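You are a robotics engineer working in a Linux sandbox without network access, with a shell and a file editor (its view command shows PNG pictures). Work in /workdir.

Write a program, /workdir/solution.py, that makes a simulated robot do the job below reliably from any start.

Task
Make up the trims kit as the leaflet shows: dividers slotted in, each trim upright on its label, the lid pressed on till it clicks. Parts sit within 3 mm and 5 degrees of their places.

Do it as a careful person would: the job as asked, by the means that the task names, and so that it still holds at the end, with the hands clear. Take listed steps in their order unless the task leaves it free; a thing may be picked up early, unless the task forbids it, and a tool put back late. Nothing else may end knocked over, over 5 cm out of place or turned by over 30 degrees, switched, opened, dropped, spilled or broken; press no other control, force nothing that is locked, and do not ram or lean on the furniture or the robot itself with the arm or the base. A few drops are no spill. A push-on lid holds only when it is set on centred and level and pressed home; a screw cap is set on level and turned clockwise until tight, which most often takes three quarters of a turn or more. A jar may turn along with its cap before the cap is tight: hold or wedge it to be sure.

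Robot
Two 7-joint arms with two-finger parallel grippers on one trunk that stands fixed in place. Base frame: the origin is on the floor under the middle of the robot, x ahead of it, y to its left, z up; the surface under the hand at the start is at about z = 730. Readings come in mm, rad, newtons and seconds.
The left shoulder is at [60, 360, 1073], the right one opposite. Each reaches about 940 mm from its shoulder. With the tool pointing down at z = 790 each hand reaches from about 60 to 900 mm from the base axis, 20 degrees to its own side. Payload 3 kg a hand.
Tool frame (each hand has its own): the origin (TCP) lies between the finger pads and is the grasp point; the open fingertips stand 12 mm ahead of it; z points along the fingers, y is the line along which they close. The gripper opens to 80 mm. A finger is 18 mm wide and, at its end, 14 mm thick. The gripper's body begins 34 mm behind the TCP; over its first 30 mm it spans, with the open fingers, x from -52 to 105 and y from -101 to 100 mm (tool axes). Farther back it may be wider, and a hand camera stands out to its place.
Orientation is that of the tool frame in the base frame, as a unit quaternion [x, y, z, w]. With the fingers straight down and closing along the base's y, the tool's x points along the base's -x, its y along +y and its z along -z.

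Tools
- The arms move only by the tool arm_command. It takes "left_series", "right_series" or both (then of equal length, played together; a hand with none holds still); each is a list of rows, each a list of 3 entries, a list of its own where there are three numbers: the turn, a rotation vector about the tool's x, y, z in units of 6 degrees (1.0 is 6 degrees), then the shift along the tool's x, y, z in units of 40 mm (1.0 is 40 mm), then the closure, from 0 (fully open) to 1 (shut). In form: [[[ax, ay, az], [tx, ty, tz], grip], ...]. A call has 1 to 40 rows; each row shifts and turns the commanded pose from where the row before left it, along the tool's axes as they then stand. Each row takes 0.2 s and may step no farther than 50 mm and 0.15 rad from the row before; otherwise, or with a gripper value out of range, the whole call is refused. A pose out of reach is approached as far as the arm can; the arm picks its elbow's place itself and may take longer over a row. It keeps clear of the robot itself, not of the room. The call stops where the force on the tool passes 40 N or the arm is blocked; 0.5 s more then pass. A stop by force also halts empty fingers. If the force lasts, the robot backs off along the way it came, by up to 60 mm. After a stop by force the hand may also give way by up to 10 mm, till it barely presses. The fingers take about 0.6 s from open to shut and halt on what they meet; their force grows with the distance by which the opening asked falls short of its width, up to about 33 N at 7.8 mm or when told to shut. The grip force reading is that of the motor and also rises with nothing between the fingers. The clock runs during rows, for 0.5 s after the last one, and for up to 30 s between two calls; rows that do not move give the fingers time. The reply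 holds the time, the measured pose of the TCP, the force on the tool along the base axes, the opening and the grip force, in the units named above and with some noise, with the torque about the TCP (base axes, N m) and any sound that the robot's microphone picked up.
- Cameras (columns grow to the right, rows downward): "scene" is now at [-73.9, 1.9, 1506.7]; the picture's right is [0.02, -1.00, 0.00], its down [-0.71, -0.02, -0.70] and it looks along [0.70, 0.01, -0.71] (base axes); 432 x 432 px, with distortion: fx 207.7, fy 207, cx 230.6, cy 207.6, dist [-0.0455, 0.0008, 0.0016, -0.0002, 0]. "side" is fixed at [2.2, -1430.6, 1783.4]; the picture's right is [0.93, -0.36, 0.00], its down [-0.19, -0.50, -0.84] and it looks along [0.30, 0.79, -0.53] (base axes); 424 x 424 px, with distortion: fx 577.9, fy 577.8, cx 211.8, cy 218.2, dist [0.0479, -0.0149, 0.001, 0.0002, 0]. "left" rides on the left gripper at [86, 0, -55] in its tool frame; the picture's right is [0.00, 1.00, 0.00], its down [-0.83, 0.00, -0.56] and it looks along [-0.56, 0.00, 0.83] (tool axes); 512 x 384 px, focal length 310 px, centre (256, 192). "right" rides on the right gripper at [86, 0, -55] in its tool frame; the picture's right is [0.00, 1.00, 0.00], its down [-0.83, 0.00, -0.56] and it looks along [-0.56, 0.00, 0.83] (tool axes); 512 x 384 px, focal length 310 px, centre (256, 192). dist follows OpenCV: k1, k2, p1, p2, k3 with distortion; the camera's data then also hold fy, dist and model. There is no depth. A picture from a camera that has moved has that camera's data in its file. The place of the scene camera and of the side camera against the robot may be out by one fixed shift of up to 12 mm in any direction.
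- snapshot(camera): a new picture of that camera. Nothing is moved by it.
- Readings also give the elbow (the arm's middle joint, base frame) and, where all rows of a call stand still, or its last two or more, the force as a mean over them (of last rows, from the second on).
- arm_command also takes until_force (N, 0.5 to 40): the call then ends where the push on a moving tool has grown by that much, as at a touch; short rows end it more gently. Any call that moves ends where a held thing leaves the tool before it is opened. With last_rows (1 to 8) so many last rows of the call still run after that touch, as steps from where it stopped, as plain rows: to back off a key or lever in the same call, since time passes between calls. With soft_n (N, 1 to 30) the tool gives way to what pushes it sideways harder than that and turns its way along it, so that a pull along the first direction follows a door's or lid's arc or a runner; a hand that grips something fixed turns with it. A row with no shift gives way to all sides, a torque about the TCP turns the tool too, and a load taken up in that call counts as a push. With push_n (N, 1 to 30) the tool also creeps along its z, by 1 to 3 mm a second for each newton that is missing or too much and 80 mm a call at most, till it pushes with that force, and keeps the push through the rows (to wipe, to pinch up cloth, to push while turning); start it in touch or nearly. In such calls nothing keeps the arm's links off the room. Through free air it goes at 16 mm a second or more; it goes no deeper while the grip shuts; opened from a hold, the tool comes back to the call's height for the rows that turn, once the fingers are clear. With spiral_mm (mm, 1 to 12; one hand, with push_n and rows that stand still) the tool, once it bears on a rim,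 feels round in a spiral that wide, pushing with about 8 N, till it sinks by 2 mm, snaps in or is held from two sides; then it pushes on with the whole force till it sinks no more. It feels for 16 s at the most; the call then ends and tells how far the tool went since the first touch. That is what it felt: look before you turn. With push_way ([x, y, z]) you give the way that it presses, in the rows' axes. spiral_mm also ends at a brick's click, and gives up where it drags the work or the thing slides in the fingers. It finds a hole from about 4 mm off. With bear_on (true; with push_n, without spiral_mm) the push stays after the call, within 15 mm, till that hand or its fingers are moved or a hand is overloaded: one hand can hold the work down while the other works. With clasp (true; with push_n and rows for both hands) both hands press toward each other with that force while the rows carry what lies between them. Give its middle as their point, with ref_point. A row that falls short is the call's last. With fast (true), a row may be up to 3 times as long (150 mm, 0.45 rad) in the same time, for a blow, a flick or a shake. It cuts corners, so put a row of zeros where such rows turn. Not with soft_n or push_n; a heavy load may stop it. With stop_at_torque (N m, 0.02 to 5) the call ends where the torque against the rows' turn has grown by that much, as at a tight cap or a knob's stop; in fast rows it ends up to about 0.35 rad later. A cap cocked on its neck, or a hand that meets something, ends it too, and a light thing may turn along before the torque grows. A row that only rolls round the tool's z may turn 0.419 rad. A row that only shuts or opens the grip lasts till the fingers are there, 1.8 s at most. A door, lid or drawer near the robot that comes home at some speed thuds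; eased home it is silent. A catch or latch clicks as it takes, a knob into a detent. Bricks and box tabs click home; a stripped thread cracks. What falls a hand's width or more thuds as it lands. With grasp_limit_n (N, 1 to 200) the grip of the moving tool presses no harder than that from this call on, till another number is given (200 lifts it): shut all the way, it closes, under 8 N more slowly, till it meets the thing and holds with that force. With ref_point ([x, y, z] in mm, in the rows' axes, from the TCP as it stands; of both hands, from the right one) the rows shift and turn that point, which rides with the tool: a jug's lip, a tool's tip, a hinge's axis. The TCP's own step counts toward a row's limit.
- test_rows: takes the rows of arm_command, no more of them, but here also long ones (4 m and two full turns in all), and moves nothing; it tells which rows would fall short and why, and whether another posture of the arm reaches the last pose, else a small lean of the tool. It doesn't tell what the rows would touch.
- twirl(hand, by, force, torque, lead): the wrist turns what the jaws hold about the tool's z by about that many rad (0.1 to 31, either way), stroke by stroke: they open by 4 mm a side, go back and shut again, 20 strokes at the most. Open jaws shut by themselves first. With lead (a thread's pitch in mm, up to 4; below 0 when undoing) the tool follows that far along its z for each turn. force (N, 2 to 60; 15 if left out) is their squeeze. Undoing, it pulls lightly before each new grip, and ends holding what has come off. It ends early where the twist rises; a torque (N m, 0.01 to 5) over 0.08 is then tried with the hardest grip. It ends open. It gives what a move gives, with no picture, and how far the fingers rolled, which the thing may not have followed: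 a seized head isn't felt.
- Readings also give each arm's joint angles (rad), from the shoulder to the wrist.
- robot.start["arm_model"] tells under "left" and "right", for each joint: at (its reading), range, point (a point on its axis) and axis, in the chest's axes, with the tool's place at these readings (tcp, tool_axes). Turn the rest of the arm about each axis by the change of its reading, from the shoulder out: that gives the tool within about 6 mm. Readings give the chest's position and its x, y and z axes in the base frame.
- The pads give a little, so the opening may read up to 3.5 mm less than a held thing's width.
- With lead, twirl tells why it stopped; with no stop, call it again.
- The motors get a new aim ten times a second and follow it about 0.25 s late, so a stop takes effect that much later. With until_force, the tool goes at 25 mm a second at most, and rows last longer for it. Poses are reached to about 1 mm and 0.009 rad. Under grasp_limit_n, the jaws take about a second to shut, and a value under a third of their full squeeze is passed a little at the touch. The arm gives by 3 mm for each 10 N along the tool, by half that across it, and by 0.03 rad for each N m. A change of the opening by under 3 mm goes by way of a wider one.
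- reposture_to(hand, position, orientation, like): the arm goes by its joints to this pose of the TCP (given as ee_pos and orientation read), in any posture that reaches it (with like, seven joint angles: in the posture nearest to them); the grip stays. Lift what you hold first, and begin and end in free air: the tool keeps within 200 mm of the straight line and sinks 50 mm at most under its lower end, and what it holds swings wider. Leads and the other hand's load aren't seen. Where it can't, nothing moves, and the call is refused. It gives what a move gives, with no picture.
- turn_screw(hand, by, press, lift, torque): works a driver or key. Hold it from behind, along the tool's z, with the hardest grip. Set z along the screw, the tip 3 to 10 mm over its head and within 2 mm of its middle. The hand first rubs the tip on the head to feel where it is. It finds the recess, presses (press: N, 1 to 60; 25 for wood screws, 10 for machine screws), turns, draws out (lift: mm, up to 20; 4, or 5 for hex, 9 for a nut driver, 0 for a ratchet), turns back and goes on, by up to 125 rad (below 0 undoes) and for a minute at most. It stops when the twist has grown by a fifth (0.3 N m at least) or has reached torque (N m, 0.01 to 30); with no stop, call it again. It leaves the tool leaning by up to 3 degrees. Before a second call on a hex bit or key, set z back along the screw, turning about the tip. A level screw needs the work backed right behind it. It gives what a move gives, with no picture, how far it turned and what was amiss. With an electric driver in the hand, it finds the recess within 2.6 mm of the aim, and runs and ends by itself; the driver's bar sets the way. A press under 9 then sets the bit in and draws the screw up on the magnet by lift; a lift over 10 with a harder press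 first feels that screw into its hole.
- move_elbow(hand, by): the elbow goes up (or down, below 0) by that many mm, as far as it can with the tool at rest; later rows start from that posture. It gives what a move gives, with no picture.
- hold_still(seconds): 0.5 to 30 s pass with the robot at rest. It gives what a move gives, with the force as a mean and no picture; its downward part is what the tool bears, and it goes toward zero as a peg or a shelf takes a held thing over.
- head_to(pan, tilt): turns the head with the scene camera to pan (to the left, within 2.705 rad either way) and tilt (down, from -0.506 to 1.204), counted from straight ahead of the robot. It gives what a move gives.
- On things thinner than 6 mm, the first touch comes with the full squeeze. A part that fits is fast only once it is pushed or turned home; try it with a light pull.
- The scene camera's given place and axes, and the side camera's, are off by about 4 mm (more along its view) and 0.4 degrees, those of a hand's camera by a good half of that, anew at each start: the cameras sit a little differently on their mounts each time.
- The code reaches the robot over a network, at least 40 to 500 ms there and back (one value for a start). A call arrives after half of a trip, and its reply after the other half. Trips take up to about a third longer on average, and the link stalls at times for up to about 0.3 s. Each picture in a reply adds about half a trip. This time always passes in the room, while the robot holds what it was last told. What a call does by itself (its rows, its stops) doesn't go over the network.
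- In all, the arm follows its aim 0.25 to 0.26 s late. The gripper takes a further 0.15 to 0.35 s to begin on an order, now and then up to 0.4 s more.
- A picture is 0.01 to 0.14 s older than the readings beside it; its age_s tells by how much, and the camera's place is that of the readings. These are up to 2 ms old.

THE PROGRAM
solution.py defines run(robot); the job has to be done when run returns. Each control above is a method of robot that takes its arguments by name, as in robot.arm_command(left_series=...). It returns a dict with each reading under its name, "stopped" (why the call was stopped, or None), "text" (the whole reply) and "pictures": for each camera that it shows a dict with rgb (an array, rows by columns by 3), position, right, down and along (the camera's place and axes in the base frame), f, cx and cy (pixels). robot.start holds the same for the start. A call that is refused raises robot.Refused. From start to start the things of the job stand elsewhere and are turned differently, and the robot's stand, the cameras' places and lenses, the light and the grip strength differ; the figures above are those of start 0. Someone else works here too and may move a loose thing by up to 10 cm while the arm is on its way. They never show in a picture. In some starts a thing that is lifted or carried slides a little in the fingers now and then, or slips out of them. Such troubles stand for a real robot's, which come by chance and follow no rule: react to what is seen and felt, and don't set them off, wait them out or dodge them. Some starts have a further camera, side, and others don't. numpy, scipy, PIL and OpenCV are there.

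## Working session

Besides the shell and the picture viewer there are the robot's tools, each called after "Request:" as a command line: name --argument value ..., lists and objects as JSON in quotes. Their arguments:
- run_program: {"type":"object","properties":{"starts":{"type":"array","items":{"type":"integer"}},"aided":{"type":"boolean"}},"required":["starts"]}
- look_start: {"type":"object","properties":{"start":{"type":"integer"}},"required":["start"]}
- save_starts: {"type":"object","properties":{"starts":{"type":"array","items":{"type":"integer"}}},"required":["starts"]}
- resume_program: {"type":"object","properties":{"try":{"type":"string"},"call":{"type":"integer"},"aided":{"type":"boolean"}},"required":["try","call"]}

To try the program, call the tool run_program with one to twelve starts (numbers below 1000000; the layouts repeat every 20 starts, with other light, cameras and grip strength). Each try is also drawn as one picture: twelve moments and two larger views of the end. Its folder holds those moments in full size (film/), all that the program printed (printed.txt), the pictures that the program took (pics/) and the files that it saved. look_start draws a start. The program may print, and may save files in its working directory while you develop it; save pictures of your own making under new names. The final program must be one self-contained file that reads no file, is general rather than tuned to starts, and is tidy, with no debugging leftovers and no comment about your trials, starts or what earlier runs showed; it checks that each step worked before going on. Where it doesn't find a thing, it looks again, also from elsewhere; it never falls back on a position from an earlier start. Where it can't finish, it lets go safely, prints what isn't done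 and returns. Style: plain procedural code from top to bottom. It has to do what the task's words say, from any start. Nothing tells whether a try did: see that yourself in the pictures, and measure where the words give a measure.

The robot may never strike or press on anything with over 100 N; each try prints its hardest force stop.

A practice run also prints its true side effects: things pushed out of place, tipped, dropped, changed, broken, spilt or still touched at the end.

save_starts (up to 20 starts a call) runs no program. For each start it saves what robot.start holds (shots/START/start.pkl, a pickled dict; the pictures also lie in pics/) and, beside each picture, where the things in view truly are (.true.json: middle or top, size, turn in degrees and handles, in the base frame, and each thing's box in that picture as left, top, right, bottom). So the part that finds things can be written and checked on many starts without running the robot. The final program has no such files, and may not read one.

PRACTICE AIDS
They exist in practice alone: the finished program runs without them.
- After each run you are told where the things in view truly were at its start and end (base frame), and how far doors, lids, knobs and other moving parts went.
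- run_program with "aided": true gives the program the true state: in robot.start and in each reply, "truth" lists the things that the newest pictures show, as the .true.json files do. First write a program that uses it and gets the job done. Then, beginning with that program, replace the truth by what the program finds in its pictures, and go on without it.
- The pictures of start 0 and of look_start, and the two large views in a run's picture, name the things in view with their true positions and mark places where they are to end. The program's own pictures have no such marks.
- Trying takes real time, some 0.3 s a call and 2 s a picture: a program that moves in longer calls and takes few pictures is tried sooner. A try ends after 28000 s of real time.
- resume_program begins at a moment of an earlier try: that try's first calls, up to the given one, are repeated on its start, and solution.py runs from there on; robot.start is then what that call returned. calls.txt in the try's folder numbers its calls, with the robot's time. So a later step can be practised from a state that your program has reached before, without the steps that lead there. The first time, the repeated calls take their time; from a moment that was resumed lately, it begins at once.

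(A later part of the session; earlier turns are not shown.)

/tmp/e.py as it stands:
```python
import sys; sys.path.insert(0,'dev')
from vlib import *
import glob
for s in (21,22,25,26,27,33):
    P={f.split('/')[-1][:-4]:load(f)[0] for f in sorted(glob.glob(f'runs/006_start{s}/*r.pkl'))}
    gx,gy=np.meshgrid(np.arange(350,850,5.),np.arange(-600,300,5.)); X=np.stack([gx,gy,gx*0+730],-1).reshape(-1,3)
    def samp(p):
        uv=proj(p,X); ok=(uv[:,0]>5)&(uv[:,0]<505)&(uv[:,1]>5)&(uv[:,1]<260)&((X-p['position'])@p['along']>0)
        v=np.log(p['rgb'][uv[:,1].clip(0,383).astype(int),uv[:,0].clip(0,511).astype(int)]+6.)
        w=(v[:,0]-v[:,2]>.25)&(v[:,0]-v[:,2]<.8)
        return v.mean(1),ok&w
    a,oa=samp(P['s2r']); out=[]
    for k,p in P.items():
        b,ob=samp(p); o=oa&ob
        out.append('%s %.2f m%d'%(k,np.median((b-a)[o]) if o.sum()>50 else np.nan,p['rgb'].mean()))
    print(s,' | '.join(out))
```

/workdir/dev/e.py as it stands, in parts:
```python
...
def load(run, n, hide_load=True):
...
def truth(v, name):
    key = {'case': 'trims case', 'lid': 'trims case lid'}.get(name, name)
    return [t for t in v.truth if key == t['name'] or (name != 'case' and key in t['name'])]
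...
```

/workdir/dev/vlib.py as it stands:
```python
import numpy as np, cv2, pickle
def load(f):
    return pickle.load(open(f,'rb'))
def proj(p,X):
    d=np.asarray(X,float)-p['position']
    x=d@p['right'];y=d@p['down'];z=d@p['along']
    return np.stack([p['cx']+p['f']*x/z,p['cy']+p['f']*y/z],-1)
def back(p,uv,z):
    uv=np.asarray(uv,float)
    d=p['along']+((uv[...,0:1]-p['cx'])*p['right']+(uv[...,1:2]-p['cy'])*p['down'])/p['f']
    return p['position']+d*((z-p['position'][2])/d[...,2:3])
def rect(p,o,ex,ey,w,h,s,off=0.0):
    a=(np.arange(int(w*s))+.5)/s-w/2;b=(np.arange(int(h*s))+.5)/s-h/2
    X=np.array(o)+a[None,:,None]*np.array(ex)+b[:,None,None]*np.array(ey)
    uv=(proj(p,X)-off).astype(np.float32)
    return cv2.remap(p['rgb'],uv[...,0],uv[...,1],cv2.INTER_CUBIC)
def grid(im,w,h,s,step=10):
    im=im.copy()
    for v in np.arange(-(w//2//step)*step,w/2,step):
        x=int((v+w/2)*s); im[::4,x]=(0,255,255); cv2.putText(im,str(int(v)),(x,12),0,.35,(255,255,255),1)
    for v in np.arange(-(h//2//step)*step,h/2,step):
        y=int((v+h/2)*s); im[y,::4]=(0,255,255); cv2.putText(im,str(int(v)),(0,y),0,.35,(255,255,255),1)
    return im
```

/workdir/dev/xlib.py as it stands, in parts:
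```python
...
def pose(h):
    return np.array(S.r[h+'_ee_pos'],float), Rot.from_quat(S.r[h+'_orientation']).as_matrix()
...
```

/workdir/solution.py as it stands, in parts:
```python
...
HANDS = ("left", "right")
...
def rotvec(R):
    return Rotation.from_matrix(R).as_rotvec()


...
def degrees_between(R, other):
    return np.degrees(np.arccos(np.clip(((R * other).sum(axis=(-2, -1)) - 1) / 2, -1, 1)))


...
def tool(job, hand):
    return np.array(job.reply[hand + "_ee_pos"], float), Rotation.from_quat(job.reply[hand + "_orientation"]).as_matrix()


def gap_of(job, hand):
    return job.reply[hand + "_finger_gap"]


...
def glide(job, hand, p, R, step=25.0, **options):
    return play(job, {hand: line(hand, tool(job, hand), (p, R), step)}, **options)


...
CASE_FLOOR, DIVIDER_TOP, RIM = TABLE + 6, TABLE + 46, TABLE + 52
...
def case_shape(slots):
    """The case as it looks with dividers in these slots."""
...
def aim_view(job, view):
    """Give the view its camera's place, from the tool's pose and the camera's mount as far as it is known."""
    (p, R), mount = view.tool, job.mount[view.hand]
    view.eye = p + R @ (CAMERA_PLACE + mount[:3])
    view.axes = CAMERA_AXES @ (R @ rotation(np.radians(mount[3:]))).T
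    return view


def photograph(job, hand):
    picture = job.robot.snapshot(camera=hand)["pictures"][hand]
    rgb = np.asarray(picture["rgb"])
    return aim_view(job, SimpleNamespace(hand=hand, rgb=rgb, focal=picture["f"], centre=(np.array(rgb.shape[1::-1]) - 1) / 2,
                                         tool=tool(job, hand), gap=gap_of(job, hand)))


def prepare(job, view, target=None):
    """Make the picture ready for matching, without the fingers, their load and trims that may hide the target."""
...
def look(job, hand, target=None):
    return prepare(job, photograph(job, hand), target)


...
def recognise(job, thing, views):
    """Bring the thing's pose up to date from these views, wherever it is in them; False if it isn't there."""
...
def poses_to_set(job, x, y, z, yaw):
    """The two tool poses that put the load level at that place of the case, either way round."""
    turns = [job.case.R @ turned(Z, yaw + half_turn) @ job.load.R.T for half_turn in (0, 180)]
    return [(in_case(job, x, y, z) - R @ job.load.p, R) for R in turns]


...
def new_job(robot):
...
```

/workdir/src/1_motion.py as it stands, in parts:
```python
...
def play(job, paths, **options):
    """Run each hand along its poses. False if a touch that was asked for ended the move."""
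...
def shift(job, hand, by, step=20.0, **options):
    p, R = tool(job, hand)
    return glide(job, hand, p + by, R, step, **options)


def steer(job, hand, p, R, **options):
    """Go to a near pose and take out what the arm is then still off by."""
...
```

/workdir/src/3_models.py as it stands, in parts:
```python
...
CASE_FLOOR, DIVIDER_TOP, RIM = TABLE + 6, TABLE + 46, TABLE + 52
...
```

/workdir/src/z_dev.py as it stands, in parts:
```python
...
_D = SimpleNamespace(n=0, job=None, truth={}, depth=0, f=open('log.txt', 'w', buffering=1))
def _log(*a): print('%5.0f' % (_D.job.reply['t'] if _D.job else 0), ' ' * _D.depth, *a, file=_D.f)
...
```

```bash
cd /workdir && ls runs | tail -30; sed -n 18,60p runs/014_start10/log.txt | cut -c1-190 | sed 's/  */ /g'; sed -n 44,62p runs/014_start10/calls.txt | cut -c1-200
```

```text
010_start4
011_start0
011_start1
011_start10
011_start11
011_start12
011_start2
011_start3
011_start5
011_start6
011_start7
011_start8
011_start9
012_start0
012_start1
012_start2
012_start5
012_start6
012_start7
012_start8
012_start9
013_start2
014_start10
014_start11
014_start12
014_start13
014_start14
014_start15
014_start3
014_start4
 72 see purple button pot [1, 2] True [652.9 427.2 756. ] tilt 0 yaw 59.1 ['e0.76 t0.66 s3.33', 'e0.77 t0.67 s3.33'] ERR [-0.1 0.2 0. ] tilt 0 yaw -90.0
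 72 see white spool [1, 2] True [580.6 512. 749. ] tilt 0 yaw 155.6 ['e1.04 t0.64 s2.13', 'e1.06 t0.65 s2.13'] ERR [ 0.6 -0. 0. ] tilt 0 yaw -173.0
 72 see press stud tin [1, 2] True [592.3 239.3 752. ] tilt 0 yaw -88.4 ['e0.79 t0.76 s2.74', 'e0.79 t0.76 s2.74'] ERR [0.3 0.3 0. ] tilt 0 yaw -122.0
 72 see elastic roll [1, 2] True [749.4 267.1 753. ] tilt 0 yaw -45.8 ['e0.99 t0.60 s3.45', 'e1.00 t0.60 s3.44'] ERR [0.4 0.1 0. ] tilt 0 yaw 113.0
 72 SLOT_DIVIDER long divider cpu 54 wall 237
 72 plan 4 ('right', array([ 557.9, -304.8, 773. ]), 'lean 0 gap 11 cost 7', '')
 109 see long divider [19] True [ 558.1 -305.1 758. ] tilt 0 yaw -90.1 ['e0.96 t0.61 s0.50'] ERR [ 0.1 -0.1 0. ] tilt 0 yaw -90.0
 109 plan 4 ('right', array([ 558.1, -305.1, 773. ]), 'lean 0 gap 11 cost 7', '')
 121 held long divider 2.5 [-0.2 0. 15.6] pitch -0.0
 126 inhand 20 TRUE [-0.2 0.2 0.5] tilt 0
 126 see case [20] True [530.6 0.6 756. ] tilt 0 yaw -19.2 ['e0.71 t0.65 s0.49'] ERR [-0.4 -0.4 0. ] tilt 0 yaw -19.0
 131 stop right [531.3, -0.3, 792.0] [1.3, -0.7, 1.0] gap 2.7
 134 PUT_BACK cpu 55 wall 292
 138 stop right [559.6, -305.0, 780.3] [-1.4, 0.4, -0.1] gap 2.6
 142 let go [ 559.6 -305. 780.3] gap 2.6 -> 11.0
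 146 PRINT the long divider does not go into its slot; trying again
 146 SLOT_DIVIDER long divider cpu 55 wall 312
 146 plan 4 ('right', array([ 559.6, -305. , 779.7]), 'lean 1 gap 17 cost 1', '')
 149 see long divider [21] True [ 559.4 -298.4 764.7] tilt 1 yaw -90.7 ['e0.79 t0.60 s0.51', 'e0.72 t0.59 s0.53'] ERR [-0.6 5.6 -0.3] tilt 3 yaw -91.0
 149 plan 4 ('right', array([ 559.4, -298.4, 779.7]), 'lean 1 gap 17 cost 1', '')
 162 held long divider 2.5 [ 0.2 0. 14.5] pitch -0.1
 166 inhand 22 TRUE [ 6.1 0.6 -0.5] tilt 4
 166 see case [22] True [529.4 0.4 756. ] tilt 0 yaw -19.6 ['e0.92 t0.63 s0.49'] ERR [ 0.4 -0.6 0. ] tilt 0 yaw -19.0
 171 stop right [528.8, 1.3, 791.0] [-0.5, 0.6, 1.1] gap 2.5
 174 PUT_BACK cpu 56 wall 352
 179 stop right [558.1, -299.2, 782.9] [0.2, 0.6, -0.8] gap 2.5
 182 let go [ 558.1 -299.2 782.9] gap 2.5 -> 17.0
 186 PRINT the long divider does not go into its slot; trying again
 186 SLOT_DIVIDER long divider cpu 56 wall 369
 186 plan 4 ('right', array([ 558.2, -299.5, 783.4]), 'lean 1 gap 17 cost 1', '')
 188 see long divider [23] True [ 556.8 -299. 768.4] tilt 1 yaw -90.6 ['e0.77 t0.60 s0.51'] ERR [-1.2 8. 3.4] tilt 4 yaw -90.0
 188 plan 4 ('right', array([ 556.8, -299. , 783.4]), 'lean 1 gap 17 cost 1', '')
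 200 held long divider 2.6 [ 0.3 0. 14.7] pitch -0.2
 204 inhand 24 TRUE [ 7.6 -0.2 3.8] tilt 4
 204 see case [24] True [533.4 -4.5 756. ] tilt 0 yaw -17.5 ['e0.92 t0.65 s0.48', 'e0.92 t0.65 s0.48'] ERR [ 0.4 -0.5 0. ] tilt 0 yaw -17.0
 210 stop right [531.9, -4.1, 794.3] [-0.6, 0.1, 0.5] gap 2.0
 213 PUT_BACK cpu 57 wall 403
 220 let go [ 558.3 -300.7 782.8] gap 2.4 -> 17.0
 225 PRINT the long divider does not go into its slot; trying again
 225 SLOT_DIVIDER long divider cpu 57 wall 419
 225 plan 4 ('right', array([ 558.4, -300.9, 783.1]), 'lean 1 gap 17 cost 1', '')
 226 see long divider [25] True [ 559.1 -303.4 768.1] tilt 1 yaw -90.8 ['e0.77 t0.60 s0.50', 'e0.78 t0.56 s0.37'] ERR [0.1 5.6 3.1] tilt 3 yaw -91.0
 226 plan 4 ('right', array([ 559.1, -303.4, 783.1]), 'lean 1 gap 17 cost 1', '')
44 111.1 s arm_command
45 114.3 s arm_command
46 115.4 s arm_command
47 116.4 s arm_command
48 117.5 s arm_command
49 119.0 s arm_command
50 121.3 s arm_command
51 126.1 s arm_command
52 126.5 s snapshot
53 128.0 s arm_command
54 129.1 s arm_command
55 130.2 s arm_command
56 131.3 s arm_command
57 134.4 s arm_command
58 138.5 s arm_command
59 141.9 s arm_command
60 143.4 s arm_command
61 146.1 s arm_command
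62 146.5 s test_rows
```

```bash
cd /workdir && python3 dev/e.py 014_start10 20 22 && sed -n 60,100p runs/014_start10/log.txt | cut -c1-170 | sed 's/  */ /g'; ls runs/014_start10 | head -50
```

```text
 226 plan 4 ('right', array([ 559.1, -303.4, 783.1]), 'lean 1 gap 17 cost 1', '')
 239 held long divider 2.5 [-0. -0. 14.9] pitch 0.1
 243 inhand 26 TRUE [5. 0. 3.2] tilt 3
 243 see case [26] True [533.3 -4.6 756. ] tilt 0 yaw -17.4 ['e0.92 t0.64 s0.47'] ERR [-0.7 -0.6 0. ] tilt 0 yaw -17.0
 248 stop right [534.0, -5.3, 796.4] [-1.6, -0.1, 0.9] gap 2.5
 251 PUT_BACK cpu 58 wall 452
 255 stop right [558.9, -303.4, 783.0] [0.1, 0.1, -0.1] gap 2.5
 259 let go [ 558.9 -303.4 783. ] gap 2.5 -> 17.0
 263 PRINT the long divider does not go into its slot; trying again
 263 SLOT_DIVIDER long divider cpu 58 wall 470
 263 plan 4 ('right', array([ 559.1, -303. , 783.1]), 'lean 1 gap 17 cost 1', '')
 265 see long divider [27] True [ 557.4 -302.1 768.1] tilt 1 yaw -90.8 ['e0.70 t0.59 s0.50'] ERR [-0.6 4.9 3.1] tilt 4 yaw -91.0
 265 plan 4 ('right', array([ 557.4, -302.1, 783.1]), 'lean 1 gap 17 cost 1', '')
 277 held long divider 2.5 [ 0.9 0. 15.1] pitch -0.2
 281 inhand 28 TRUE [ 4.4 -0.1 4.1] tilt 2
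 281 see case [28] True [533.7 -4.7 756. ] tilt 0 yaw -17.5 ['e0.93 t0.64 s0.47'] ERR [-0.3 -0.7 0. ] tilt 0 yaw -17.0
 283 stop right [533.0, -4.3, 795.7] [0.2, 1.3, 0.8] gap 2.5
 286 PUT_BACK cpu 59 wall 499
 290 stop right [557.8, -302.2, 788.5] [-0.4, -0.5, 0.5] gap 2.5
 293 let go [ 557.8 -302.2 788.5] gap 2.5 -> 17.0
 297 PRINT the long divider does not go into its slot; trying again
 301 PRINT Not done: the long divider is not in place; the short divider is not in place; the short divider is not in place; the short divider is not in place; the need
calls.txt
film
film.png
log.txt
pics
printed.txt
solution.py
v001.pkl
v002.pkl
v003.pkl
v004.pkl
v005.pkl
v006.pkl
v007.pkl
v008.pkl
v009.pkl
v010.pkl
v011.pkl
v012.pkl
v013.pkl
v014.pkl
v015.pkl
v016.pkl
v017.pkl
v018.pkl
v019.pkl
v020.pkl
v021.pkl
v022.pkl
v023.pkl
v024.pkl
v025.pkl
v026.pkl
v027.pkl
v028.pkl
```

View /workdir/v/m1.png

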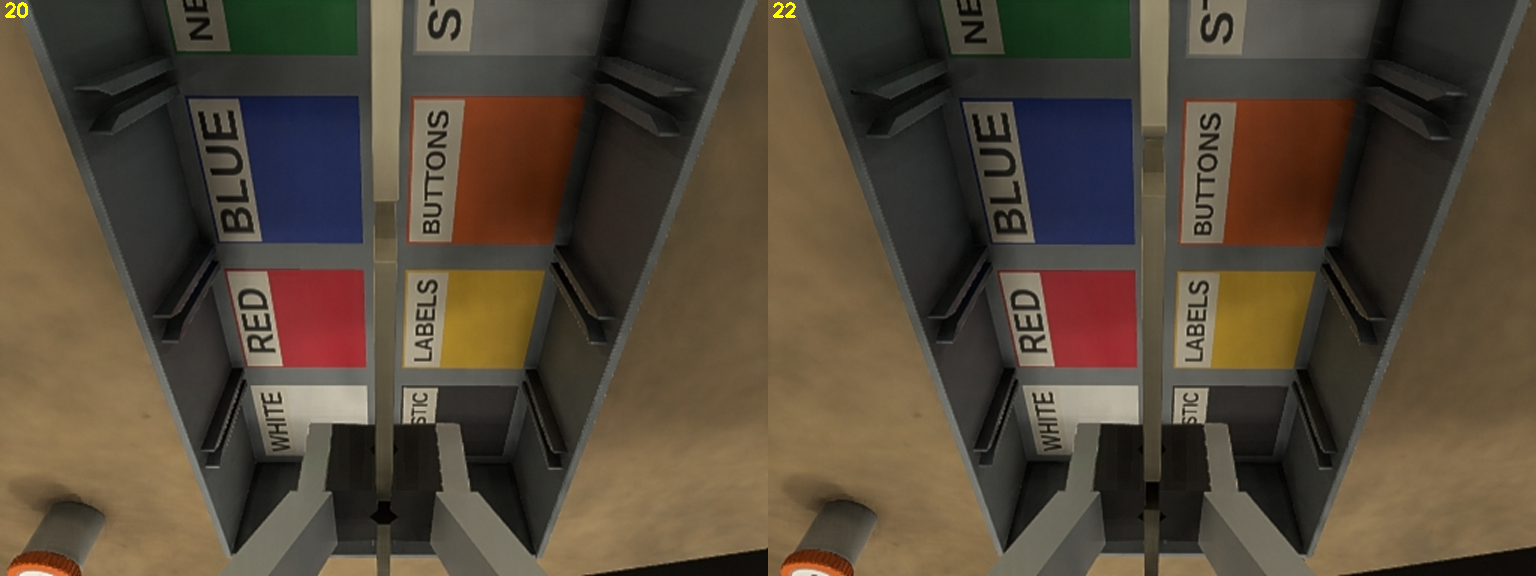

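```bash
cd /workdir && cat > dev/harness.py <<'EOF'


# ================= resume harness
def _view(job, run, n):
    d = pickle.load(open(f'/workdir/runs/{run}/v{n:03d}.pkl', 'rb'))
    rgb = cv2.imdecode(d['jpg'], 1)
    return prepare(job, aim_view(job, SimpleNamespace(hand=d['hand'], rgb=rgb, focal=d['focal'], centre=(np.array(rgb.shape[1::-1]) - 1) / 2, tool=d['tool'], gap=d['gap'], n=n)))
def _rebuild(robot, run, n, busy=None):
    job = new_job(robot)
    d = pickle.load(open(f'/workdir/runs/{run}/v{n:03d}.pkl', 'rb'))
    job.mount, job.wood = d['mount'], d['wood']
    job.survey = [_view(job, run, k) for k in range(1, 13)]
    for t, (name, p, R, home) in zip(job.things, d['things']): t.p, t.R, t.home = p, R, home
    job.case.shape = case_shape([one.slot for one in job.dividers if one.home])
    job.busy = busy or d['hand']
    for h in HANDS: job.grip[h] = float(np.clip(1 - gap_of(job, h) / 80, 0, 1))
    if d['load']:
        h, name, p, R = d['load'][:4]
        t = [t for t in job.things if t.name == name and not t.home][0]
        job.grip[h] = 1.0
        Rt = t.R @ R.T
        job.load = SimpleNamespace(hand=h, thing=t, p=p, R=R, plan=SimpleNamespace(hand=h, p=t.p - Rt @ p, R=Rt, gap=t.width + 16, direct=True))
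    return job
def _state(job, hand, *names):
    v = photograph(job, hand)
    for name in names:
        key = {'case': 'trims case', 'lid': 'trims case lid'}.get(name, name)
        for t in _D.truth['now']:
            if key == t['name'] or (name != 'case' and key in t['name']): _log('STATE', v.n, name, t['centre'], 'tilt', t['tilt'], 'yaw', t['yaw'])
    return v
EOF
cat > build.sh <<'EOF'
#!/bin/sh
cd /workdir
if [ "$1" = final ]; then cat src/[1-9]_*.py > solution.py
elif [ -n "$1" ]; then cat src/[1-9]_*.py src/z_dev.py dev/harness.py "$1" > solution.py
else cat src/[1-9]_*.py src/z_dev.py > solution.py; fi
python3 -m py_compile solution.py && wc -l solution.py
EOF
cat > dev/x1.py <<'EOF'
def run(robot):
    job = _rebuild(robot, '014_start10', 20)
    hand = 'right'; d = job.load.thing
    recognise(job, job.case, [look(job, hand)])
    R0 = tool(job, hand)[1]
    p, R = min(poses_to_set(job, 0, 0, CASE_FLOOR + 20, 0), key=lambda pose: degrees_between(pose[1], R0))
    def rep(tag):
        q, Q = tool(job, hand)
        _log(tag, 'tool-frame off', np.round(R.T @ (q - p), 2).tolist(), 'deg', np.round(np.degrees(rotvec(R.T @ Q)), 2).tolist(), job.reply['right_force'], job.reply['right_moment'], job.reply['right_joint angles'])
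    rep('start')
    top = np.r_[p[:2], tool(job, hand)[0][2]]
    for i in range(4):
        glide(job, hand, top, R, 15.0); rep('steer')
    for z in (45, 40, 36, 32, 28, 24, 20, 10, 0):
        ok = glide(job, hand, p + z * Z, R, 5.0, until_force=9); rep('z%d %s' % (z, ok))
        _state(job, hand, 'long divider', 'case')
        if not ok: break
EOF
./build.sh dev/x1.py
```

```text
1442 solution.py
```

Request:
resume_program --try "014_start10" --call 52 --aided true

```text
start 10: the program ran to its end; ended at 150 s after 23 calls; force stops 0; side effects: trims long is still touched; picture: runs/015_start10/film.png
truly, at the start (base frame, mm): trims case middle [531.0, 1.0, 756.0], turned -19.0 degrees; long divider middle [558.0, -305.0, 758.0], turned -90.0 degrees; short divider middle [591.0, -245.0, 758.0], turned -90.0 degrees; short divider middle [621.0, -365.0, 758.0], turned -90.0 degrees; short divider middle [651.0, -245.0, 758.0], turned -90.0 degrees; small white spool middle [580.0, 512.0, 749.0], turned -173.0 degrees; small red spool middle [779.0, 395.0, 757.0], turned -101.0 degrees; small blue spool middle [785.0, 327.0, 757.0], turned -16.0 degrees; needle tube middle [471.0, 402.0, 749.0], turned 39.0 degrees; elastic roll middle [749.0, 267.0, 753.0], turned 113.0 degrees; size label roll middle [715.0, -87.0, 745.0], turned 164.0 degrees; orange button pot middle [417.0, 234.0, 748.0], turned 89.0 degrees; press stud tin middle [592.0, 239.0, 752.0], turned -122.0 degrees; trims case lid middle [794.0, -430.0, 749.0], turned -107.0 degrees; small pink spool middle [578.0, 359.0, 757.0], turned -90.0 degrees; purple button pot middle [653.0, 427.0, 756.0], turned -90.0 degrees
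truly, at the end (base frame, mm): trims case middle [532.0, 1.0, 756.0], turned -19.0 degrees; long divider middle [532.0, 0.0, 757.0], turned -19.0 degrees; short divider middle [591.0, -245.0, 758.0], turned -90.0 degrees; short divider middle [621.0, -365.0, 758.0], turned -90.0 degrees; short divider middle [651.0, -245.0, 758.0], turned -90.0 degrees; small white spool middle [580.0, 512.0, 749.0], turned -173.0 degrees; small red spool middle [779.0, 395.0, 757.0], turned -101.0 degrees; small blue spool middle [785.0, 327.0, 757.0], turned -16.0 degrees; needle tube middle [471.0, 402.0, 749.0], turned 39.0 degrees; elastic roll middle [749.0, 267.0, 753.0], turned 113.0 degrees; size label roll middle [715.0, -87.0, 745.0], turned 164.0 degrees; orange button pot middle [417.0, 234.0, 748.0], turned 89.0 degrees; press stud tin middle [592.0, 239.0, 752.0], turned -122.0 degrees; trims case lid middle [794.0, -430.0, 749.0], turned -107.0 degrees; small pink spool middle [578.0, 359.0, 757.0], turned -90.0 degrees; purple button pot middle [653.0, 427.0, 756.0], turned -90.0 degrees
```

```bash
cd /workdir && cat runs/015_start10/log.txt | cut -c1-230 | sed 's/  */ /g'
```

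```text
 124 see case [1] True [531.1 0.9 756. ] tilt 0 yaw -19.3 ['e0.94 t0.64 s0.48'] ERR [ 0.1 -0.1 0. ] tilt 0 yaw -19.0
 124 start tool-frame off [-0.83, 0.15, -57.4] deg [0.04, 0.23, -0.11] [0.4, 0.3, 0.0] [0.01, -0.02, -0.02] [0.169, 0.565, 0.483, 2.04, -0.44, 0.634, -1.859]
 128 steer tool-frame off [-0.11, -0.21, -57.6] deg [-0.17, -0.32, -0.11] [0.1, -0.1, 0.1] [-0.02, -0.01, 0.02] [0.164, 0.571, 0.489, 2.032, -0.431, 0.646, -1.868]
 129 steer tool-frame off [0.17, 0.01, -57.4] deg [0.04, 0.23, -0.11] [-0.1, -0.1, 0.2] [0.02, 0.02, 0.0] [0.169, 0.567, 0.483, 2.037, -0.44, 0.634, -1.861]
 130 steer tool-frame off [0.05, -0.05, -57.5] deg [0.04, 0.23, -0.11] [-0.4, -0.3, -0.8] [-0.01, 0.03, -0.01] [0.169, 0.567, 0.483, 2.037, -0.44, 0.635, -1.861]
 131 steer tool-frame off [-1.0, -0.01, -57.2] deg [-0.06, -0.34, -0.11] [-0.1, -0.1, 0.0] [0.01, -0.03, 0.01] [0.164, 0.569, 0.489, 2.035, -0.431, 0.642, -1.866]
 134 z45 True tool-frame off [-0.06, 1.15, -45.3] deg [0.04, 0.23, 0.37] [-0.8, 0.1, 0.5] [-0.02, 0.0, -0.01] [0.18, 0.59, 0.468, 2.037, -0.454, 0.614, -1.841]
 134 STATE 2 long divider [531.0, 0.0, 802.0] tilt 0 yaw -20.0
 134 STATE 2 case [531.0, 1.0, 756.0] tilt 0 yaw -19.0
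 135 z40 True tool-frame off [0.8, -0.64, -41.3] deg [-0.21, 0.15, -0.11] [-2.5, -0.2, 3.5] [-0.09, -0.22, -0.07] [0.183, 0.604, 0.464, 2.025, -0.461, 0.616, -1.847]
 135 STATE 3 long divider [532.0, 1.0, 798.0] tilt 0 yaw -19.0
 135 STATE 3 case [531.0, 1.0, 756.0] tilt 0 yaw -19.0
 137 z36 True tool-frame off [-0.3, -0.14, -36.3] deg [0.17, 0.32, -0.11] [-2.7, -0.1, 3.8] [-0.11, -0.32, -0.03] [0.19, 0.611, 0.457, 2.028, -0.471, 0.599, -1.838]
 137 STATE 4 long divider [531.0, 1.0, 793.0] tilt 2 yaw -19.0
 137 STATE 4 case [531.0, 1.0, 756.0] tilt 0 yaw -19.0
 139 z32 True tool-frame off [-0.7, 0.84, -30.1] deg [0.11, -0.72, -0.11] [-1.5, 1.2, -0.9] [0.03, 0.0, 0.07] [0.18, 0.628, 0.461, 2.025, -0.463, 0.597, -1.85]
 139 STATE 5 long divider [531.0, 0.0, 787.0] tilt 4 yaw -19.0
 139 STATE 5 case [532.0, 1.0, 756.0] tilt 0 yaw -19.0
 141 z28 True tool-frame off [-0.09, -0.75, -28.4] deg [-0.13, -0.09, -0.22] [0.6, -0.5, -0.3] [0.04, -0.03, 0.07] [0.194, 0.632, 0.45, 2.018, -0.475, 0.597, -1.838]
 141 STATE 6 long divider [532.0, 1.0, 785.0] tilt 4 yaw -19.0
 141 STATE 6 case [532.0, 1.0, 756.0] tilt 0 yaw -19.0
 142 z24 True tool-frame off [0.01, -0.46, -23.7] deg [0.06, 0.34, 0.12] [-0.5, -0.4, -0.4] [-0.01, -0.01, 0.08] [0.202, 0.639, 0.44, 2.019, -0.487, 0.581, -1.822]
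 142 STATE 7 long divider [532.0, 1.0, 781.0] tilt 5 yaw -19.0
 142 STATE 7 case [532.0, 1.0, 756.0] tilt 0 yaw -19.0
 144 z20 True tool-frame off [0.4, 0.35, -20.7] deg [-0.02, -0.11, 0.01] [-0.7, 1.2, 0.7] [-0.03, -0.1, 0.1] [0.201, 0.648, 0.44, 2.016, -0.485, 0.583, -1.829]
 144 STATE 8 long divider [532.0, 0.0, 777.0] tilt 4 yaw -19.0
 144 STATE 8 case [533.0, 1.0, 756.0] tilt 0 yaw -19.0
 147 z10 True tool-frame off [0.21, 0.42, -10.9] deg [-0.06, -0.34, 0.12] [3.0, 0.4, 2.4] [0.06, 0.1, 0.08] [0.206, 0.67, 0.431, 2.009, -0.494, 0.569, -1.822]
 147 STATE 9 long divider [532.0, 0.0, 767.0] tilt 4 yaw -19.0
 147 STATE 9 case [532.0, 1.0, 756.0] tilt 0 yaw -19.0
 150 z0 True tool-frame off [0.5, 0.32, 0.0] deg [-0.0, -0.7, 0.12] [1.2, 1.4, 2.3] [0.17, 0.31, 0.02] [0.211, 0.696, 0.422, 1.997, -0.501, 0.56, -1.822]
 150 STATE 10 long divider [532.0, 0.0, 757.0] tilt 0 yaw -19.0
 150 STATE 10 case [532.0, 1.0, 756.0] tilt 0 yaw -19.0
```

```bash
cd /workdir && for d in runs/012_* runs/014_*; do echo "== $d"; awk '/PRESS_LID_ON/{f=1} f' $d/log.txt | grep -E "held|inhand|stop |REPLY|PRINT|see lid" | sed 's/  */ /g; s/pitch//; s/tilt/t/g' | cut -c1-125 | head -14; done 2>/dev/null | head -150
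```

```text
== runs/012_start0
 613 see lid [56] True [ 750.6 -304.5 751.3] t 0 yaw -89.8 ['e0.73 t0.81 s0.39', 'e0.63 t0.80 s0.40'] ERR [-0.4 0.5 -0.7] t 0
 615 stop right [752.1, -305.3, 760.5] [1.1, 0.4, 0.3] gap 32.0
 620 PRINT the fingers met something on the way to the lid; trying again
 622 see lid [57] True [ 750.9 -304.7 751.9] t 2 yaw -89.7 ['e0.70 t0.80 s0.39', 'e0.56 t0.80 s0.39'] ERR [-0.1 0.3 -0.1] t 0
 632 held lid 16.0 [-0.6 0. 11. ]  -0.3
 632 REPLY ['stopped in row 9 (right hand): the held thing left the tool; the commanded pose is now the measured one']
 632 stop right [748.0, -289.9, 833.1] [0.2, 0.6, -1.8] gap 0.2
 634 PRINT the lid slipped out of the fingers; trying again
 637 see lid [58] True [ 757.1 -305.6 752. ] t 0 yaw 90.4 ['e0.61 t0.78 s0.54', 'e0.61 t0.79 s0.55'] ERR [ 0.1 -0.6 0. ] t 0 
 642 see lid [59] True [ 757.2 -304.2 751.2] t 1 yaw 90.2 ['e0.79 t0.81 s0.39', 'e0.63 t0.81 s0.39'] ERR [ 0.2 0.8 -0.8] t 0 
 652 held lid 15.7 [ 0.1 -0. 11.5]  -0.2
 657 inhand 60 [ 0.1 -0. 11.5]  -0.2 SEEN [ 1.2 0.2 -1.9] -0.0 m0.84/0.84 gap 15.7 TRUE [ 0.9 0.5 -1.2] t 1
 661 stop right [662.7, 23.1, 801.6] [0.3, 2.8, -0.7] gap 15.7
 664 REPLY ['heard: snap']
== runs/012_start1
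 612 see lid [58] True [ 801.1 -354.9 752. ] t 0 yaw -89.6 ['e0.62 t0.78 s0.39', 'e0.69 t0.78 s0.39'] ERR [0.1 0.1 0. ] t 0 y
 622 held lid 15.6 [ 0.2 0. 10.9]  -0.0
 627 inhand 59 [ 0.2 0. 10.9]  -0.0 SEEN [ 0.7 -0.1 -0.7] -0.1 m0.81/0.81 gap 15.6 TRUE [-0.1 -0.2 -0.1] t 0
 631 stop right [677.7, -39.6, 801.0] [0.4, -0.5, 0.2] gap 15.6
 633 REPLY ['heard: snap']
 633 stop right [677.8, -39.7, 799.8] [-1.2, -0.7, 0.3] gap 15.6
 643 PRINT The kit is made up and the lid has clicked on.
== runs/012_start2
 803 see lid [73] True [ 879.2 -566.4 753.2] t 4 yaw -5.7 ['e0.61 t0.75 s0.42', 'e0.57 t0.76 s0.44'] ERR [0.2 0.6 1.2] t 3 ya
 810 see lid [74] True [ 877. -566.8 752.3] t 3 yaw -5.9 ['e0.71 t0.70 s0.49', 'e0.45 t0.69 s0.49'] ERR [-2. 0.2 0.3] t 3 yaw
 822 held lid 15.7 [ 9.9 0. 17.9]  28.8
 829 inhand 75 [ 9.9 0. 17.9]  28.8 SEEN [0.6 0.2 0.5] -0.3 m0.61/0.61 gap 15.9 TRUE [-1. 0.5 1.9] t 5
 833 stop right [689.5, -205.4, 814.3] [0.6, 1.1, -0.4] gap 15.8
 836 inhand 76 [ 9.9 0. 17.9]  28.8 SEEN [0.7 0.6 1.3] -0.4 m0.59/0.59 gap 15.8 TRUE [-1.1 -0.3 2. ] t 2
 840 stop right [689.0, -204.7, 811.8] [-0.1, 0.7, 0.1] gap 15.8
 842 REPLY ['heard: snap']
 842 stop right [688.2, -205.0, 810.5] [-0.1, -2.1, -2.4] gap 15.8
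 853 PRINT The kit is made up and the lid has clicked on.
== runs/012_start5
 702 see lid [66] True [ 850.9 -505. 752. ] t 0 yaw -89.7 ['e0.51 t0.73 s0.42', 'e0.56 t0.74 s0.41'] ERR [-0.1 -0. 0. ] t 0 y
 711 held lid 15.6 [ 0.4 0. 14.8]  -0.2
 716 inhand 67 [ 0.4 0. 14.8]  -0.2 SEEN [-1.5 0.5 2.6] -0.0 m0.79/0.79 TAKEN gap 15.5 TRUE [-0.7 0.3 -0.4] t 3
 720 stop right [725.1, -210.9, 807.6] [0.1, -0.6, 1.6] gap 15.4
 722 stop right [725.5, -210.4, 806.7] [0.2, 0.9, -0.5] gap 15.4
 725 REPLY ['heard: snap']
 736 PRINT The kit is made up and the lid has clicked on.
== runs/012_start6
 671 see lid [69] True [ 818.5 -436.7 751.6] t 0 yaw 160.4 ['e0.70 t0.70 s0.40', 'e0.58 t0.70 s0.40'] ERR [ 1.5 0.3 -0.4] t 0
 683 held lid 16.1 [ 0.2 0. 11.6]  0.1
 689 inhand 70 [ 0.2 0. 11.6]  0.1 SEEN [ 2.2 0. -1.4] 0.4 m0.79/0.79 TAKEN gap 16.1 TRUE [ 1.5 -0.3 0. ] t 0
 693 stop right [429.1, -88.2, 801.4] [-0.6, -0.4, 0.9] gap 16.1
 696 REPLY ['heard: snap']
 696 stop right [428.3, -88.7, 800.2] [-1.1, -2.0, -1.7] gap 16.1
 705 PRINT The kit is made up and the lid has clicked on.
== runs/012_start7
 820 see lid [63] True [ 751.2 -404.2 752. ] t 0 yaw 90.2 ['e0.64 t0.81 s0.38', 'e0.71 t0.81 s0.38'] ERR [0.2 0.8 0. ] t 0 ya
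 832 held lid 15.9 [ 0.2 -0. 11.8]  -0.1
 838 inhand 64 [ 0.2 -0. 11.8]  -0.1 SEEN [ 1.4 -0. -0.6] -0.1 m0.80/0.80 gap 15.9 TRUE [ 0.3 -0.1 0.4] t 0
 843 stop right [643.9, -90.4, 801.9] [-1.0, -0.6, -0.3] gap 15.9
 846 REPLY ['heard: snap']
 846 stop right [644.8, -90.8, 800.6] [-0.1, -0.1, -0.2] gap 15.9
 857 PRINT The kit is made up and the lid has clicked on.
== runs/012_start8
 772 see lid [70] True [ 751.5 -455.1 752. ] t 0 yaw -89.7 ['e0.63 t0.81 s0.39', 'e0.69 t0.81 s0.39'] ERR [ 0.5 -0.1 0. ] t 0
 784 held lid 15.7 [-0.2 0. 12.2]  -0.4
 789 inhand 71 [-0.2 0. 12.2]  -0.4 SEEN [ 0.6 0.2 -1.4] -0.0 m0.88/0.88 gap 15.7 TRUE [-0.8 -0. 0.2] t 0
 794 stop right [638.4, -132.8, 802.5] [0.4, 0.4, -0.2] gap 15.7
 797 REPLY ['heard: snap']
 797 stop right [638.4, -133.2, 801.2] [-0.7, -0.5, 1.2] gap 15.7
 808 PRINT The kit is made up and the lid has clicked on.
== runs/012_start9
 543 see lid [54] True [ 855.5 -306.9 752. ] t 0 yaw -96.3 ['e0.52 t0.72 s0.38', 'e0.52 t0.72 s0.38'] ERR [ 0.5 -1.9 2. ] t 3
 551 held lid 15.5 [ 2.3 0. 14.7]  4.0
 556 inhand 55 [ 2.3 0. 14.7]  4.0 SEEN [-0.7 1.6 0.5] -0.6 m0.73/0.73 gap 15.5 TRUE [-2.1 0.1 0.7] t 2
 560 stop right [603.0, 41.3, 806.6] [2.1, -2.2, 0.5] gap 15.4
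 563 REPLY ['heard: snap']
 563 stop right [603.3, 41.5, 805.0] [0.2, -3.7, 2.2] gap 15.4
 575 PRINT The kit is made up and the lid has clicked on.
== runs/014_start10
== runs/014_start11
 557 see lid [55] True [ 751.2 -505.1 752. ] t 0 yaw -90.1 ['e0.62 t0.82 s0.39', 'e0.67 t0.82 s0.39'] ERR [ 0.2 -0.1 0. ] t 0
 567 held lid 15.6 [ 0.2 -0. 12. ]  -0.0
 572 inhand 56 [ 0.2 -0. 12. ]  -0.0 SEEN [ 1.2 0.1 -1.7] -0.1 m0.83 gap 15.6 TRUE [-0.4 0.3 -0.6] t 0
 576 stop right [489.8, -188.0, 802.3] [-0.3, 0.0, -0.2] gap 15.6
 578 REPLY ['heard: snap']
 578 stop right [489.7, -188.6, 801.1] [-0.1, 0.0, -2.3] gap 15.6
 590 PRINT The kit is made up and the lid has clicked on.
== runs/014_start12
== runs/014_start13
 576 see lid [58] True [ 812.3 -373. 752.3] t 1 yaw 20.9 ['e0.58 t0.81 s0.39', 'e0.46 t0.83 s0.39'] ERR [-1.7 -1. 2.3] t 3 ya
 587 held lid 15.5 [-0.1 -0. 12.2]  -0.2
 593 inhand 59 [-0.1 -0. 12.2]  -0.2 SEEN [ 1.4 -0.6 -4.2] 0.1 m0.76 TAKEN gap 15.5 TRUE [-1.9 0.3 2.4] t 2
 597 stop right [657.6, 10.0, 805.0] [0.9, -0.4, 1.9] gap 15.5
 600 inhand 60 [ 1.3 -0.6 8. ]  -0.1 SEEN [1.5 0.3 3.5] 0.8 m0.77 TAKEN gap 15.5 TRUE [-4. 0.3 6. ] t 2
 605 stop right [653.7, 13.0, 807.1] [-1.1, -0.4, 0.0] gap 15.5
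 608 inhand 61 [ 2.9 -0.3 11.6]  0.7 SEEN [-1.6 0.1 0.1] 0.5 m0.89 gap 15.5 TRUE [-4.2 0. 3.2] t 0
 610 stop right [653.6, 12.9, 806.9] [-0.3, -0.4, -0.8] gap 15.5
 613 inhand 62 [ 2.9 -0.3 11.6]  0.7 SEEN [-1.6 0.1 0.1] 0.6 m0.87 gap 15.5 TRUE [-5.2 0.7 2.6] t 0
 617 stop right [653.4, 12.1, 806.9] [0.0, 1.1, -0.9] gap 15.5
 620 inhand 63 [ 2.9 -0.3 11.6]  0.7 SEEN [-2. 0. 0.5] 0.6 m0.90 gap 15.5 TRUE [-5.2 0.6 3.3] t 0
 624 stop right [655.0, 11.9, 807.1] [0.0, -1.0, 0.8] gap 15.5
 628 inhand 64 [ 2.9 -0.3 11.6]  0.7 SEEN [-1. 0.1 0.1] 0.6 m0.90 gap 15.5 TRUE [-4.7 0.7 3.9] t 0
 632 stop right [652.3, 13.6, 806.6] [-0.9, 1.2, -0.7] gap 15.5
== runs/014_start14
 734 see lid [60] True [ 805.3 -296.8 752. ] t 0 yaw 89.7 ['e0.63 t0.80 s0.39', 'e0.69 t0.80 s0.39'] ERR [0.3 0.2 0. ] t 0 ya
 747 held lid 15.8 [-0.1 -0. 11.7]  0.0
 752 inhand 61 [-0.1 -0. 11.7]  0.0 SEEN [ 1.7 -0. 2. ] -0.1 m0.85 TAKEN gap 15.6 TRUE [-0.2 0.4 4.2] t 0
 758 stop right [655.9, 22.5, 806.5] [0.0, -0.3, -0.8] gap 15.6
 762 inhand 62 [ 1.6 -0. 13.7]  -0.1 SEEN [-0.1 -0.2 0. ] 0.3 m0.88 gap 15.6 TRUE [-1.8 0.1 2.1] t 1
 767 stop right [656.0, 22.9, 806.4] [-0.5, -0.5, 0.1] gap 15.6
 771 inhand 63 [ 1.6 -0. 13.7]  -0.1 SEEN [ 0.4 -0. -0.1] 0.4 m0.84 gap 15.6 TRUE [-2.2 -0. 2.5] t 1
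 775 stop right [656.2, 23.6, 806.8] [-1.0, -0.9, -1.0] gap 15.6
 779 inhand 64 [ 1.6 -0. 13.7]  -0.1 SEEN [-0. -0.1 -0.1] 0.4 m0.86 gap 15.6 TRUE [-1.6 -0.3 2.3] t 1
 784 stop right [656.7, 24.1, 808.4] [-0.2, -0.3, 0.4] gap 15.6
 788 inhand 65 [ 1.6 -0. 13.7]  -0.1 SEEN [ 0.2 0.1 -0. ] 0.6 m0.85 gap 15.6 TRUE [-2.3 0.1 2.6] t 0
 794 stop right [657.6, 25.0, 811.5] [1.1, 0.2, -1.3] gap 15.6
 797 inhand 66 [ 1.6 -0. 13.7]  -0.1 SEEN [0.4 0.1 3.5] 0.4 m0.87 TAKEN gap 15.6 TRUE [-1.7 0.3 6.1] t 1
 803 stop right [657.8, 25.1, 810.0] [-0.4, -0.4, -1.0] gap 15.6
== runs/014_start15
 576 see lid [57] True [ 775. -413.5 751.3] t 3 yaw -80.3 ['e0.61 t0.82 s0.39', 'e0.49 t0.82 s0.39'] ERR [-0. -0.5 -0.7] t 3 
 586 held lid 15.8 [ 0.2 0. 11.8]  -0.0
 591 inhand 58 [ 0.2 0. 11.8]  -0.0 SEEN [ 0.7 0.1 -1.1] 0.5 m0.76 gap 15.8 TRUE [-0.9 -0.1 -0. ] t 1
 595 stop right [458.3, -79.7, 802.7] [-1.2, -0.6, -0.3] gap 15.8
 598 REPLY ['heard: snap']
 598 stop right [457.9, -79.4, 800.5] [-1.0, -0.7, -2.1] gap 15.8
 607 PRINT The kit is made up and the lid has clicked on.
== runs/014_start3
 777 see lid [79] True [ 801.2 -354.6 751.6] t 1 yaw -89.9 ['e0.65 t0.75 s0.40', 'e0.51 t0.74 s0.40'] ERR [ 0.2 0.4 -0.4] t 0
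 788 held lid 15.9 [-0.2 0. 10.9]  0.1
 793 inhand 80 [-0.2 0. 10.9]  0.1 SEEN [ 0.9 -0.3 -0.6] -0.3 m0.90 gap 15.9 TRUE [ 0.7 -0.6 0.3] t 1
 798 stop right [682.9, -107.5, 800.9] [-1.3, 0.4, 0.7] gap 15.7
 800 REPLY ['heard: snap']
 800 stop right [683.0, -107.4, 799.7] [1.0, 0.3, -0.6] gap 15.7
 810 PRINT The kit is made up and the lid has clicked on.
== runs/014_start4
 681 see lid [60] True [ 751.2 -504.7 752. ] t 0 yaw -90.2 ['e0.56 t0.78 s0.38', 'e0.61 t0.78 s0.38'] ERR [0.2 0.3 0. ] t 0 y
 694 held lid 15.8 [ 0.4 -0. 11.4]  0.2
 699 inhand 61 [ 0.4 -0. 11.4]  0.2 SEEN [-0.3 -0.1 -0.3] 0.1 m0.93 gap 15.8 TRUE [-1. 0.1 -0.2] t 0
 704 stop right [481.8, -254.4, 801.9] [-0.2, 0.1, 0.4] gap 15.8
 706 REPLY ['heard: snap']
 706 stop right [482.1, -254.6, 800.5] [0.4, 0.0, -3.7] gap 15.8
 716 PRINT The kit is made up and the lid has clicked on.
```

```bash
cd /workdir && grep -n " 57[0-9]\.[0-9] s" runs/014_start11/calls.txt; tail -12 runs/014_start11/log.txt | cut -c1-150
cat > dev/x2.py <<'EOF'
def run(robot):
    job = _rebuild(robot, '014_start11', 56)
    hand = 'right'; lid = job.lid
    def aim(x, y, turn, z=RIM - 6 + 14):
        R0 = tool(job, hand)[1]
        return min(poses_to_set(job, x, y, z, turn), key=lambda pose: degrees_between(pose[1], R0))
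    for x, y, turn in ((3, 0, 0), (0, 3, 0), (0, 0, 1.2), (-4, 2, 0.6), (2.5, -2.5, -0.8)):
        p, R = aim(0, 0, 0)
        glide(job, hand, p + 18 * Z, R)
        recognise(job, job.case, [look(job, hand)])
        p, R = aim(x, y, turn)
        steer(job, hand, p + 9 * Z, R)
        shift(job, hand, -14 * Z, 2.0, until_force=6)
        _log('TRY', x, y, turn, 'proud', round(tool(job, hand)[0][2] - p[2], 1))
        play(job, {hand: [tool(job, hand)] * 2}, push_n=9, spiral_mm=6, until_force=40) if 0 else None
        job.reply = job.robot.arm_command(right_series=[[[0, 0, 0], [0, 0, 0], 1.0]] * 2, push_n=9, spiral_mm=6)
        _log('after spiral proud', round(tool(job, hand)[0][2] - p[2], 1), 'moved', (tool(job, hand)[0] - p) @ job.case.R)
        _state(job, hand, 'lid', 'case')
        shift(job, hand, 15 * Z, 3.0)
EOF
./build.sh dev/x2.py
```

```text
354:354 572.0 s arm_command
355:355 572.1 s snapshot
356:356 573.5 s arm_command
357:357 574.3 s arm_command
358:358 575.1 s arm_command
359:359 575.9 s arm_command
360:360 578.5 s arm_command
  550  PRESS_LID_ON lid cpu 92 wall 828
  550   plan 390 ('right', array([ 751.6, -504. ,  763.5]), 'lean 0 gap 32 cost 0', '')
  557   see lid [55] True [ 751.2 -505.1  752. ] tilt 0 yaw -90.1 ['e0.62 t0.82 s0.39', 'e0.67 t0.82 s0.39'] ERR [ 0.2 -0.1  0. ] tilt 0 yaw -90.0
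  557   plan 390 ('right', array([ 751.2, -505.1,  763.5]), 'lean 0 gap 32 cost 0', '')
  567   held lid 15.6 [ 0.2 -0.  12. ] pitch -0.0
  572   inhand 56 [ 0.2 -0.  12. ] pitch -0.0 SEEN [ 1.2  0.1 -1.7] -0.1 m0.83  gap 15.6 TRUE [-0.4  0.3 -0.6] tilt 0
  572   see case [56] True [ 489.3 -187.9  756. ] tilt 0 yaw -21.8 ['e0.68 t0.34 s0.40'] ERR [0.3 0.1 0. ] tilt 0 yaw -22.0
  576   stop right [489.8, -188.0, 802.3] [-0.3, 0.0, -0.2] gap 15.6
  578   REPLY ['heard: snap']
  578   stop right [489.7, -188.6, 801.1] [-0.1, 0.0, -2.3] gap 15.6
  581   let go [ 489.7 -188.6  801.1] gap 15.6 -> 40.0
  590  PRINT The kit is made up and the lid has clicked on.
1444 solution.py
```

Request:
resume_program --try "014_start11" --call 355 --aided true

```text
start 11: the program ran to its end; ended at 668 s after 50 calls; force stops 3, the hardest at 40 N; side effects: trims lid is still touched; picture: runs/016_start11/film.png
truly, at the start (base frame, mm): trims case middle [489.0, -190.0, 756.0], turned -22.0 degrees; long divider middle [558.0, -505.0, 758.0], turned -90.0 degrees; short divider middle [591.0, -445.0, 758.0], turned -90.0 degrees; short divider middle [621.0, -565.0, 758.0], turned -90.0 degrees; short divider middle [651.0, -445.0, 758.0], turned -90.0 degrees; small white spool middle [517.0, 306.0, 749.0], turned 8.0 degrees; small red spool middle [620.0, 304.0, 749.0], turned -118.0 degrees; small blue spool middle [470.0, 40.0, 749.0], turned 118.0 degrees; needle tube middle [612.0, 99.0, 757.0], turned 32.0 degrees; elastic roll middle [814.0, 180.0, 753.0], turned -78.0 degrees; size label roll middle [463.0, -37.0, 745.0], turned 102.0 degrees; orange button pot middle [779.0, -155.0, 748.0], turned -12.0 degrees; press stud tin middle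 [780.0, 49.0, 752.0], turned -85.0 degrees; trims case lid middle [751.0, -505.0, 752.0], turned -90.0 degrees; small pink spool middle [578.0, 159.0, 757.0], turned -90.0 degrees; purple button pot middle [653.0, 227.0, 756.0], turned -90.0 degrees
truly, at the end (base frame, mm): trims case middle [457.0, -201.0, 771.0], turned -22.0 degrees; long divider middle [457.0, -201.0, 771.0], turned -22.0 degrees; short divider middle [400.0, -178.0, 771.0], turned -112.0 degrees; short divider middle [457.0, -201.0, 771.0], turned -112.0 degrees; short divider middle [515.0, -224.0, 771.0], turned -112.0 degrees; small white spool middle [382.0, -135.0, 770.0], turned 9.0 degrees; small red spool middle [443.0, -157.0, 770.0], turned -136.0 degrees; small blue spool middle [498.0, -180.0, 770.0], turned 46.0 degrees; needle tube middle [558.0, -202.0, 770.0], turned -25.0 degrees; elastic roll middle [355.0, -196.0, 766.0], turned -94.0 degrees; size label roll middle [463.0, -37.0, 745.0], turned 102.0 degrees; orange button pot middle [779.0, -155.0, 748.0], turned -12.0 degrees; press stud tin middle [531.0, -266.0, 765.0], turned -156.0 degrees; trims case lid middle [457.0, -201.0, 804.0], turned -22.0 degrees; small pink spool middle [578.0, 159.0, 757.0], turned -90.0 degrees; trims kit parts board middle [683.0, -505.0, 740.0], turned -90.0 degrees
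```

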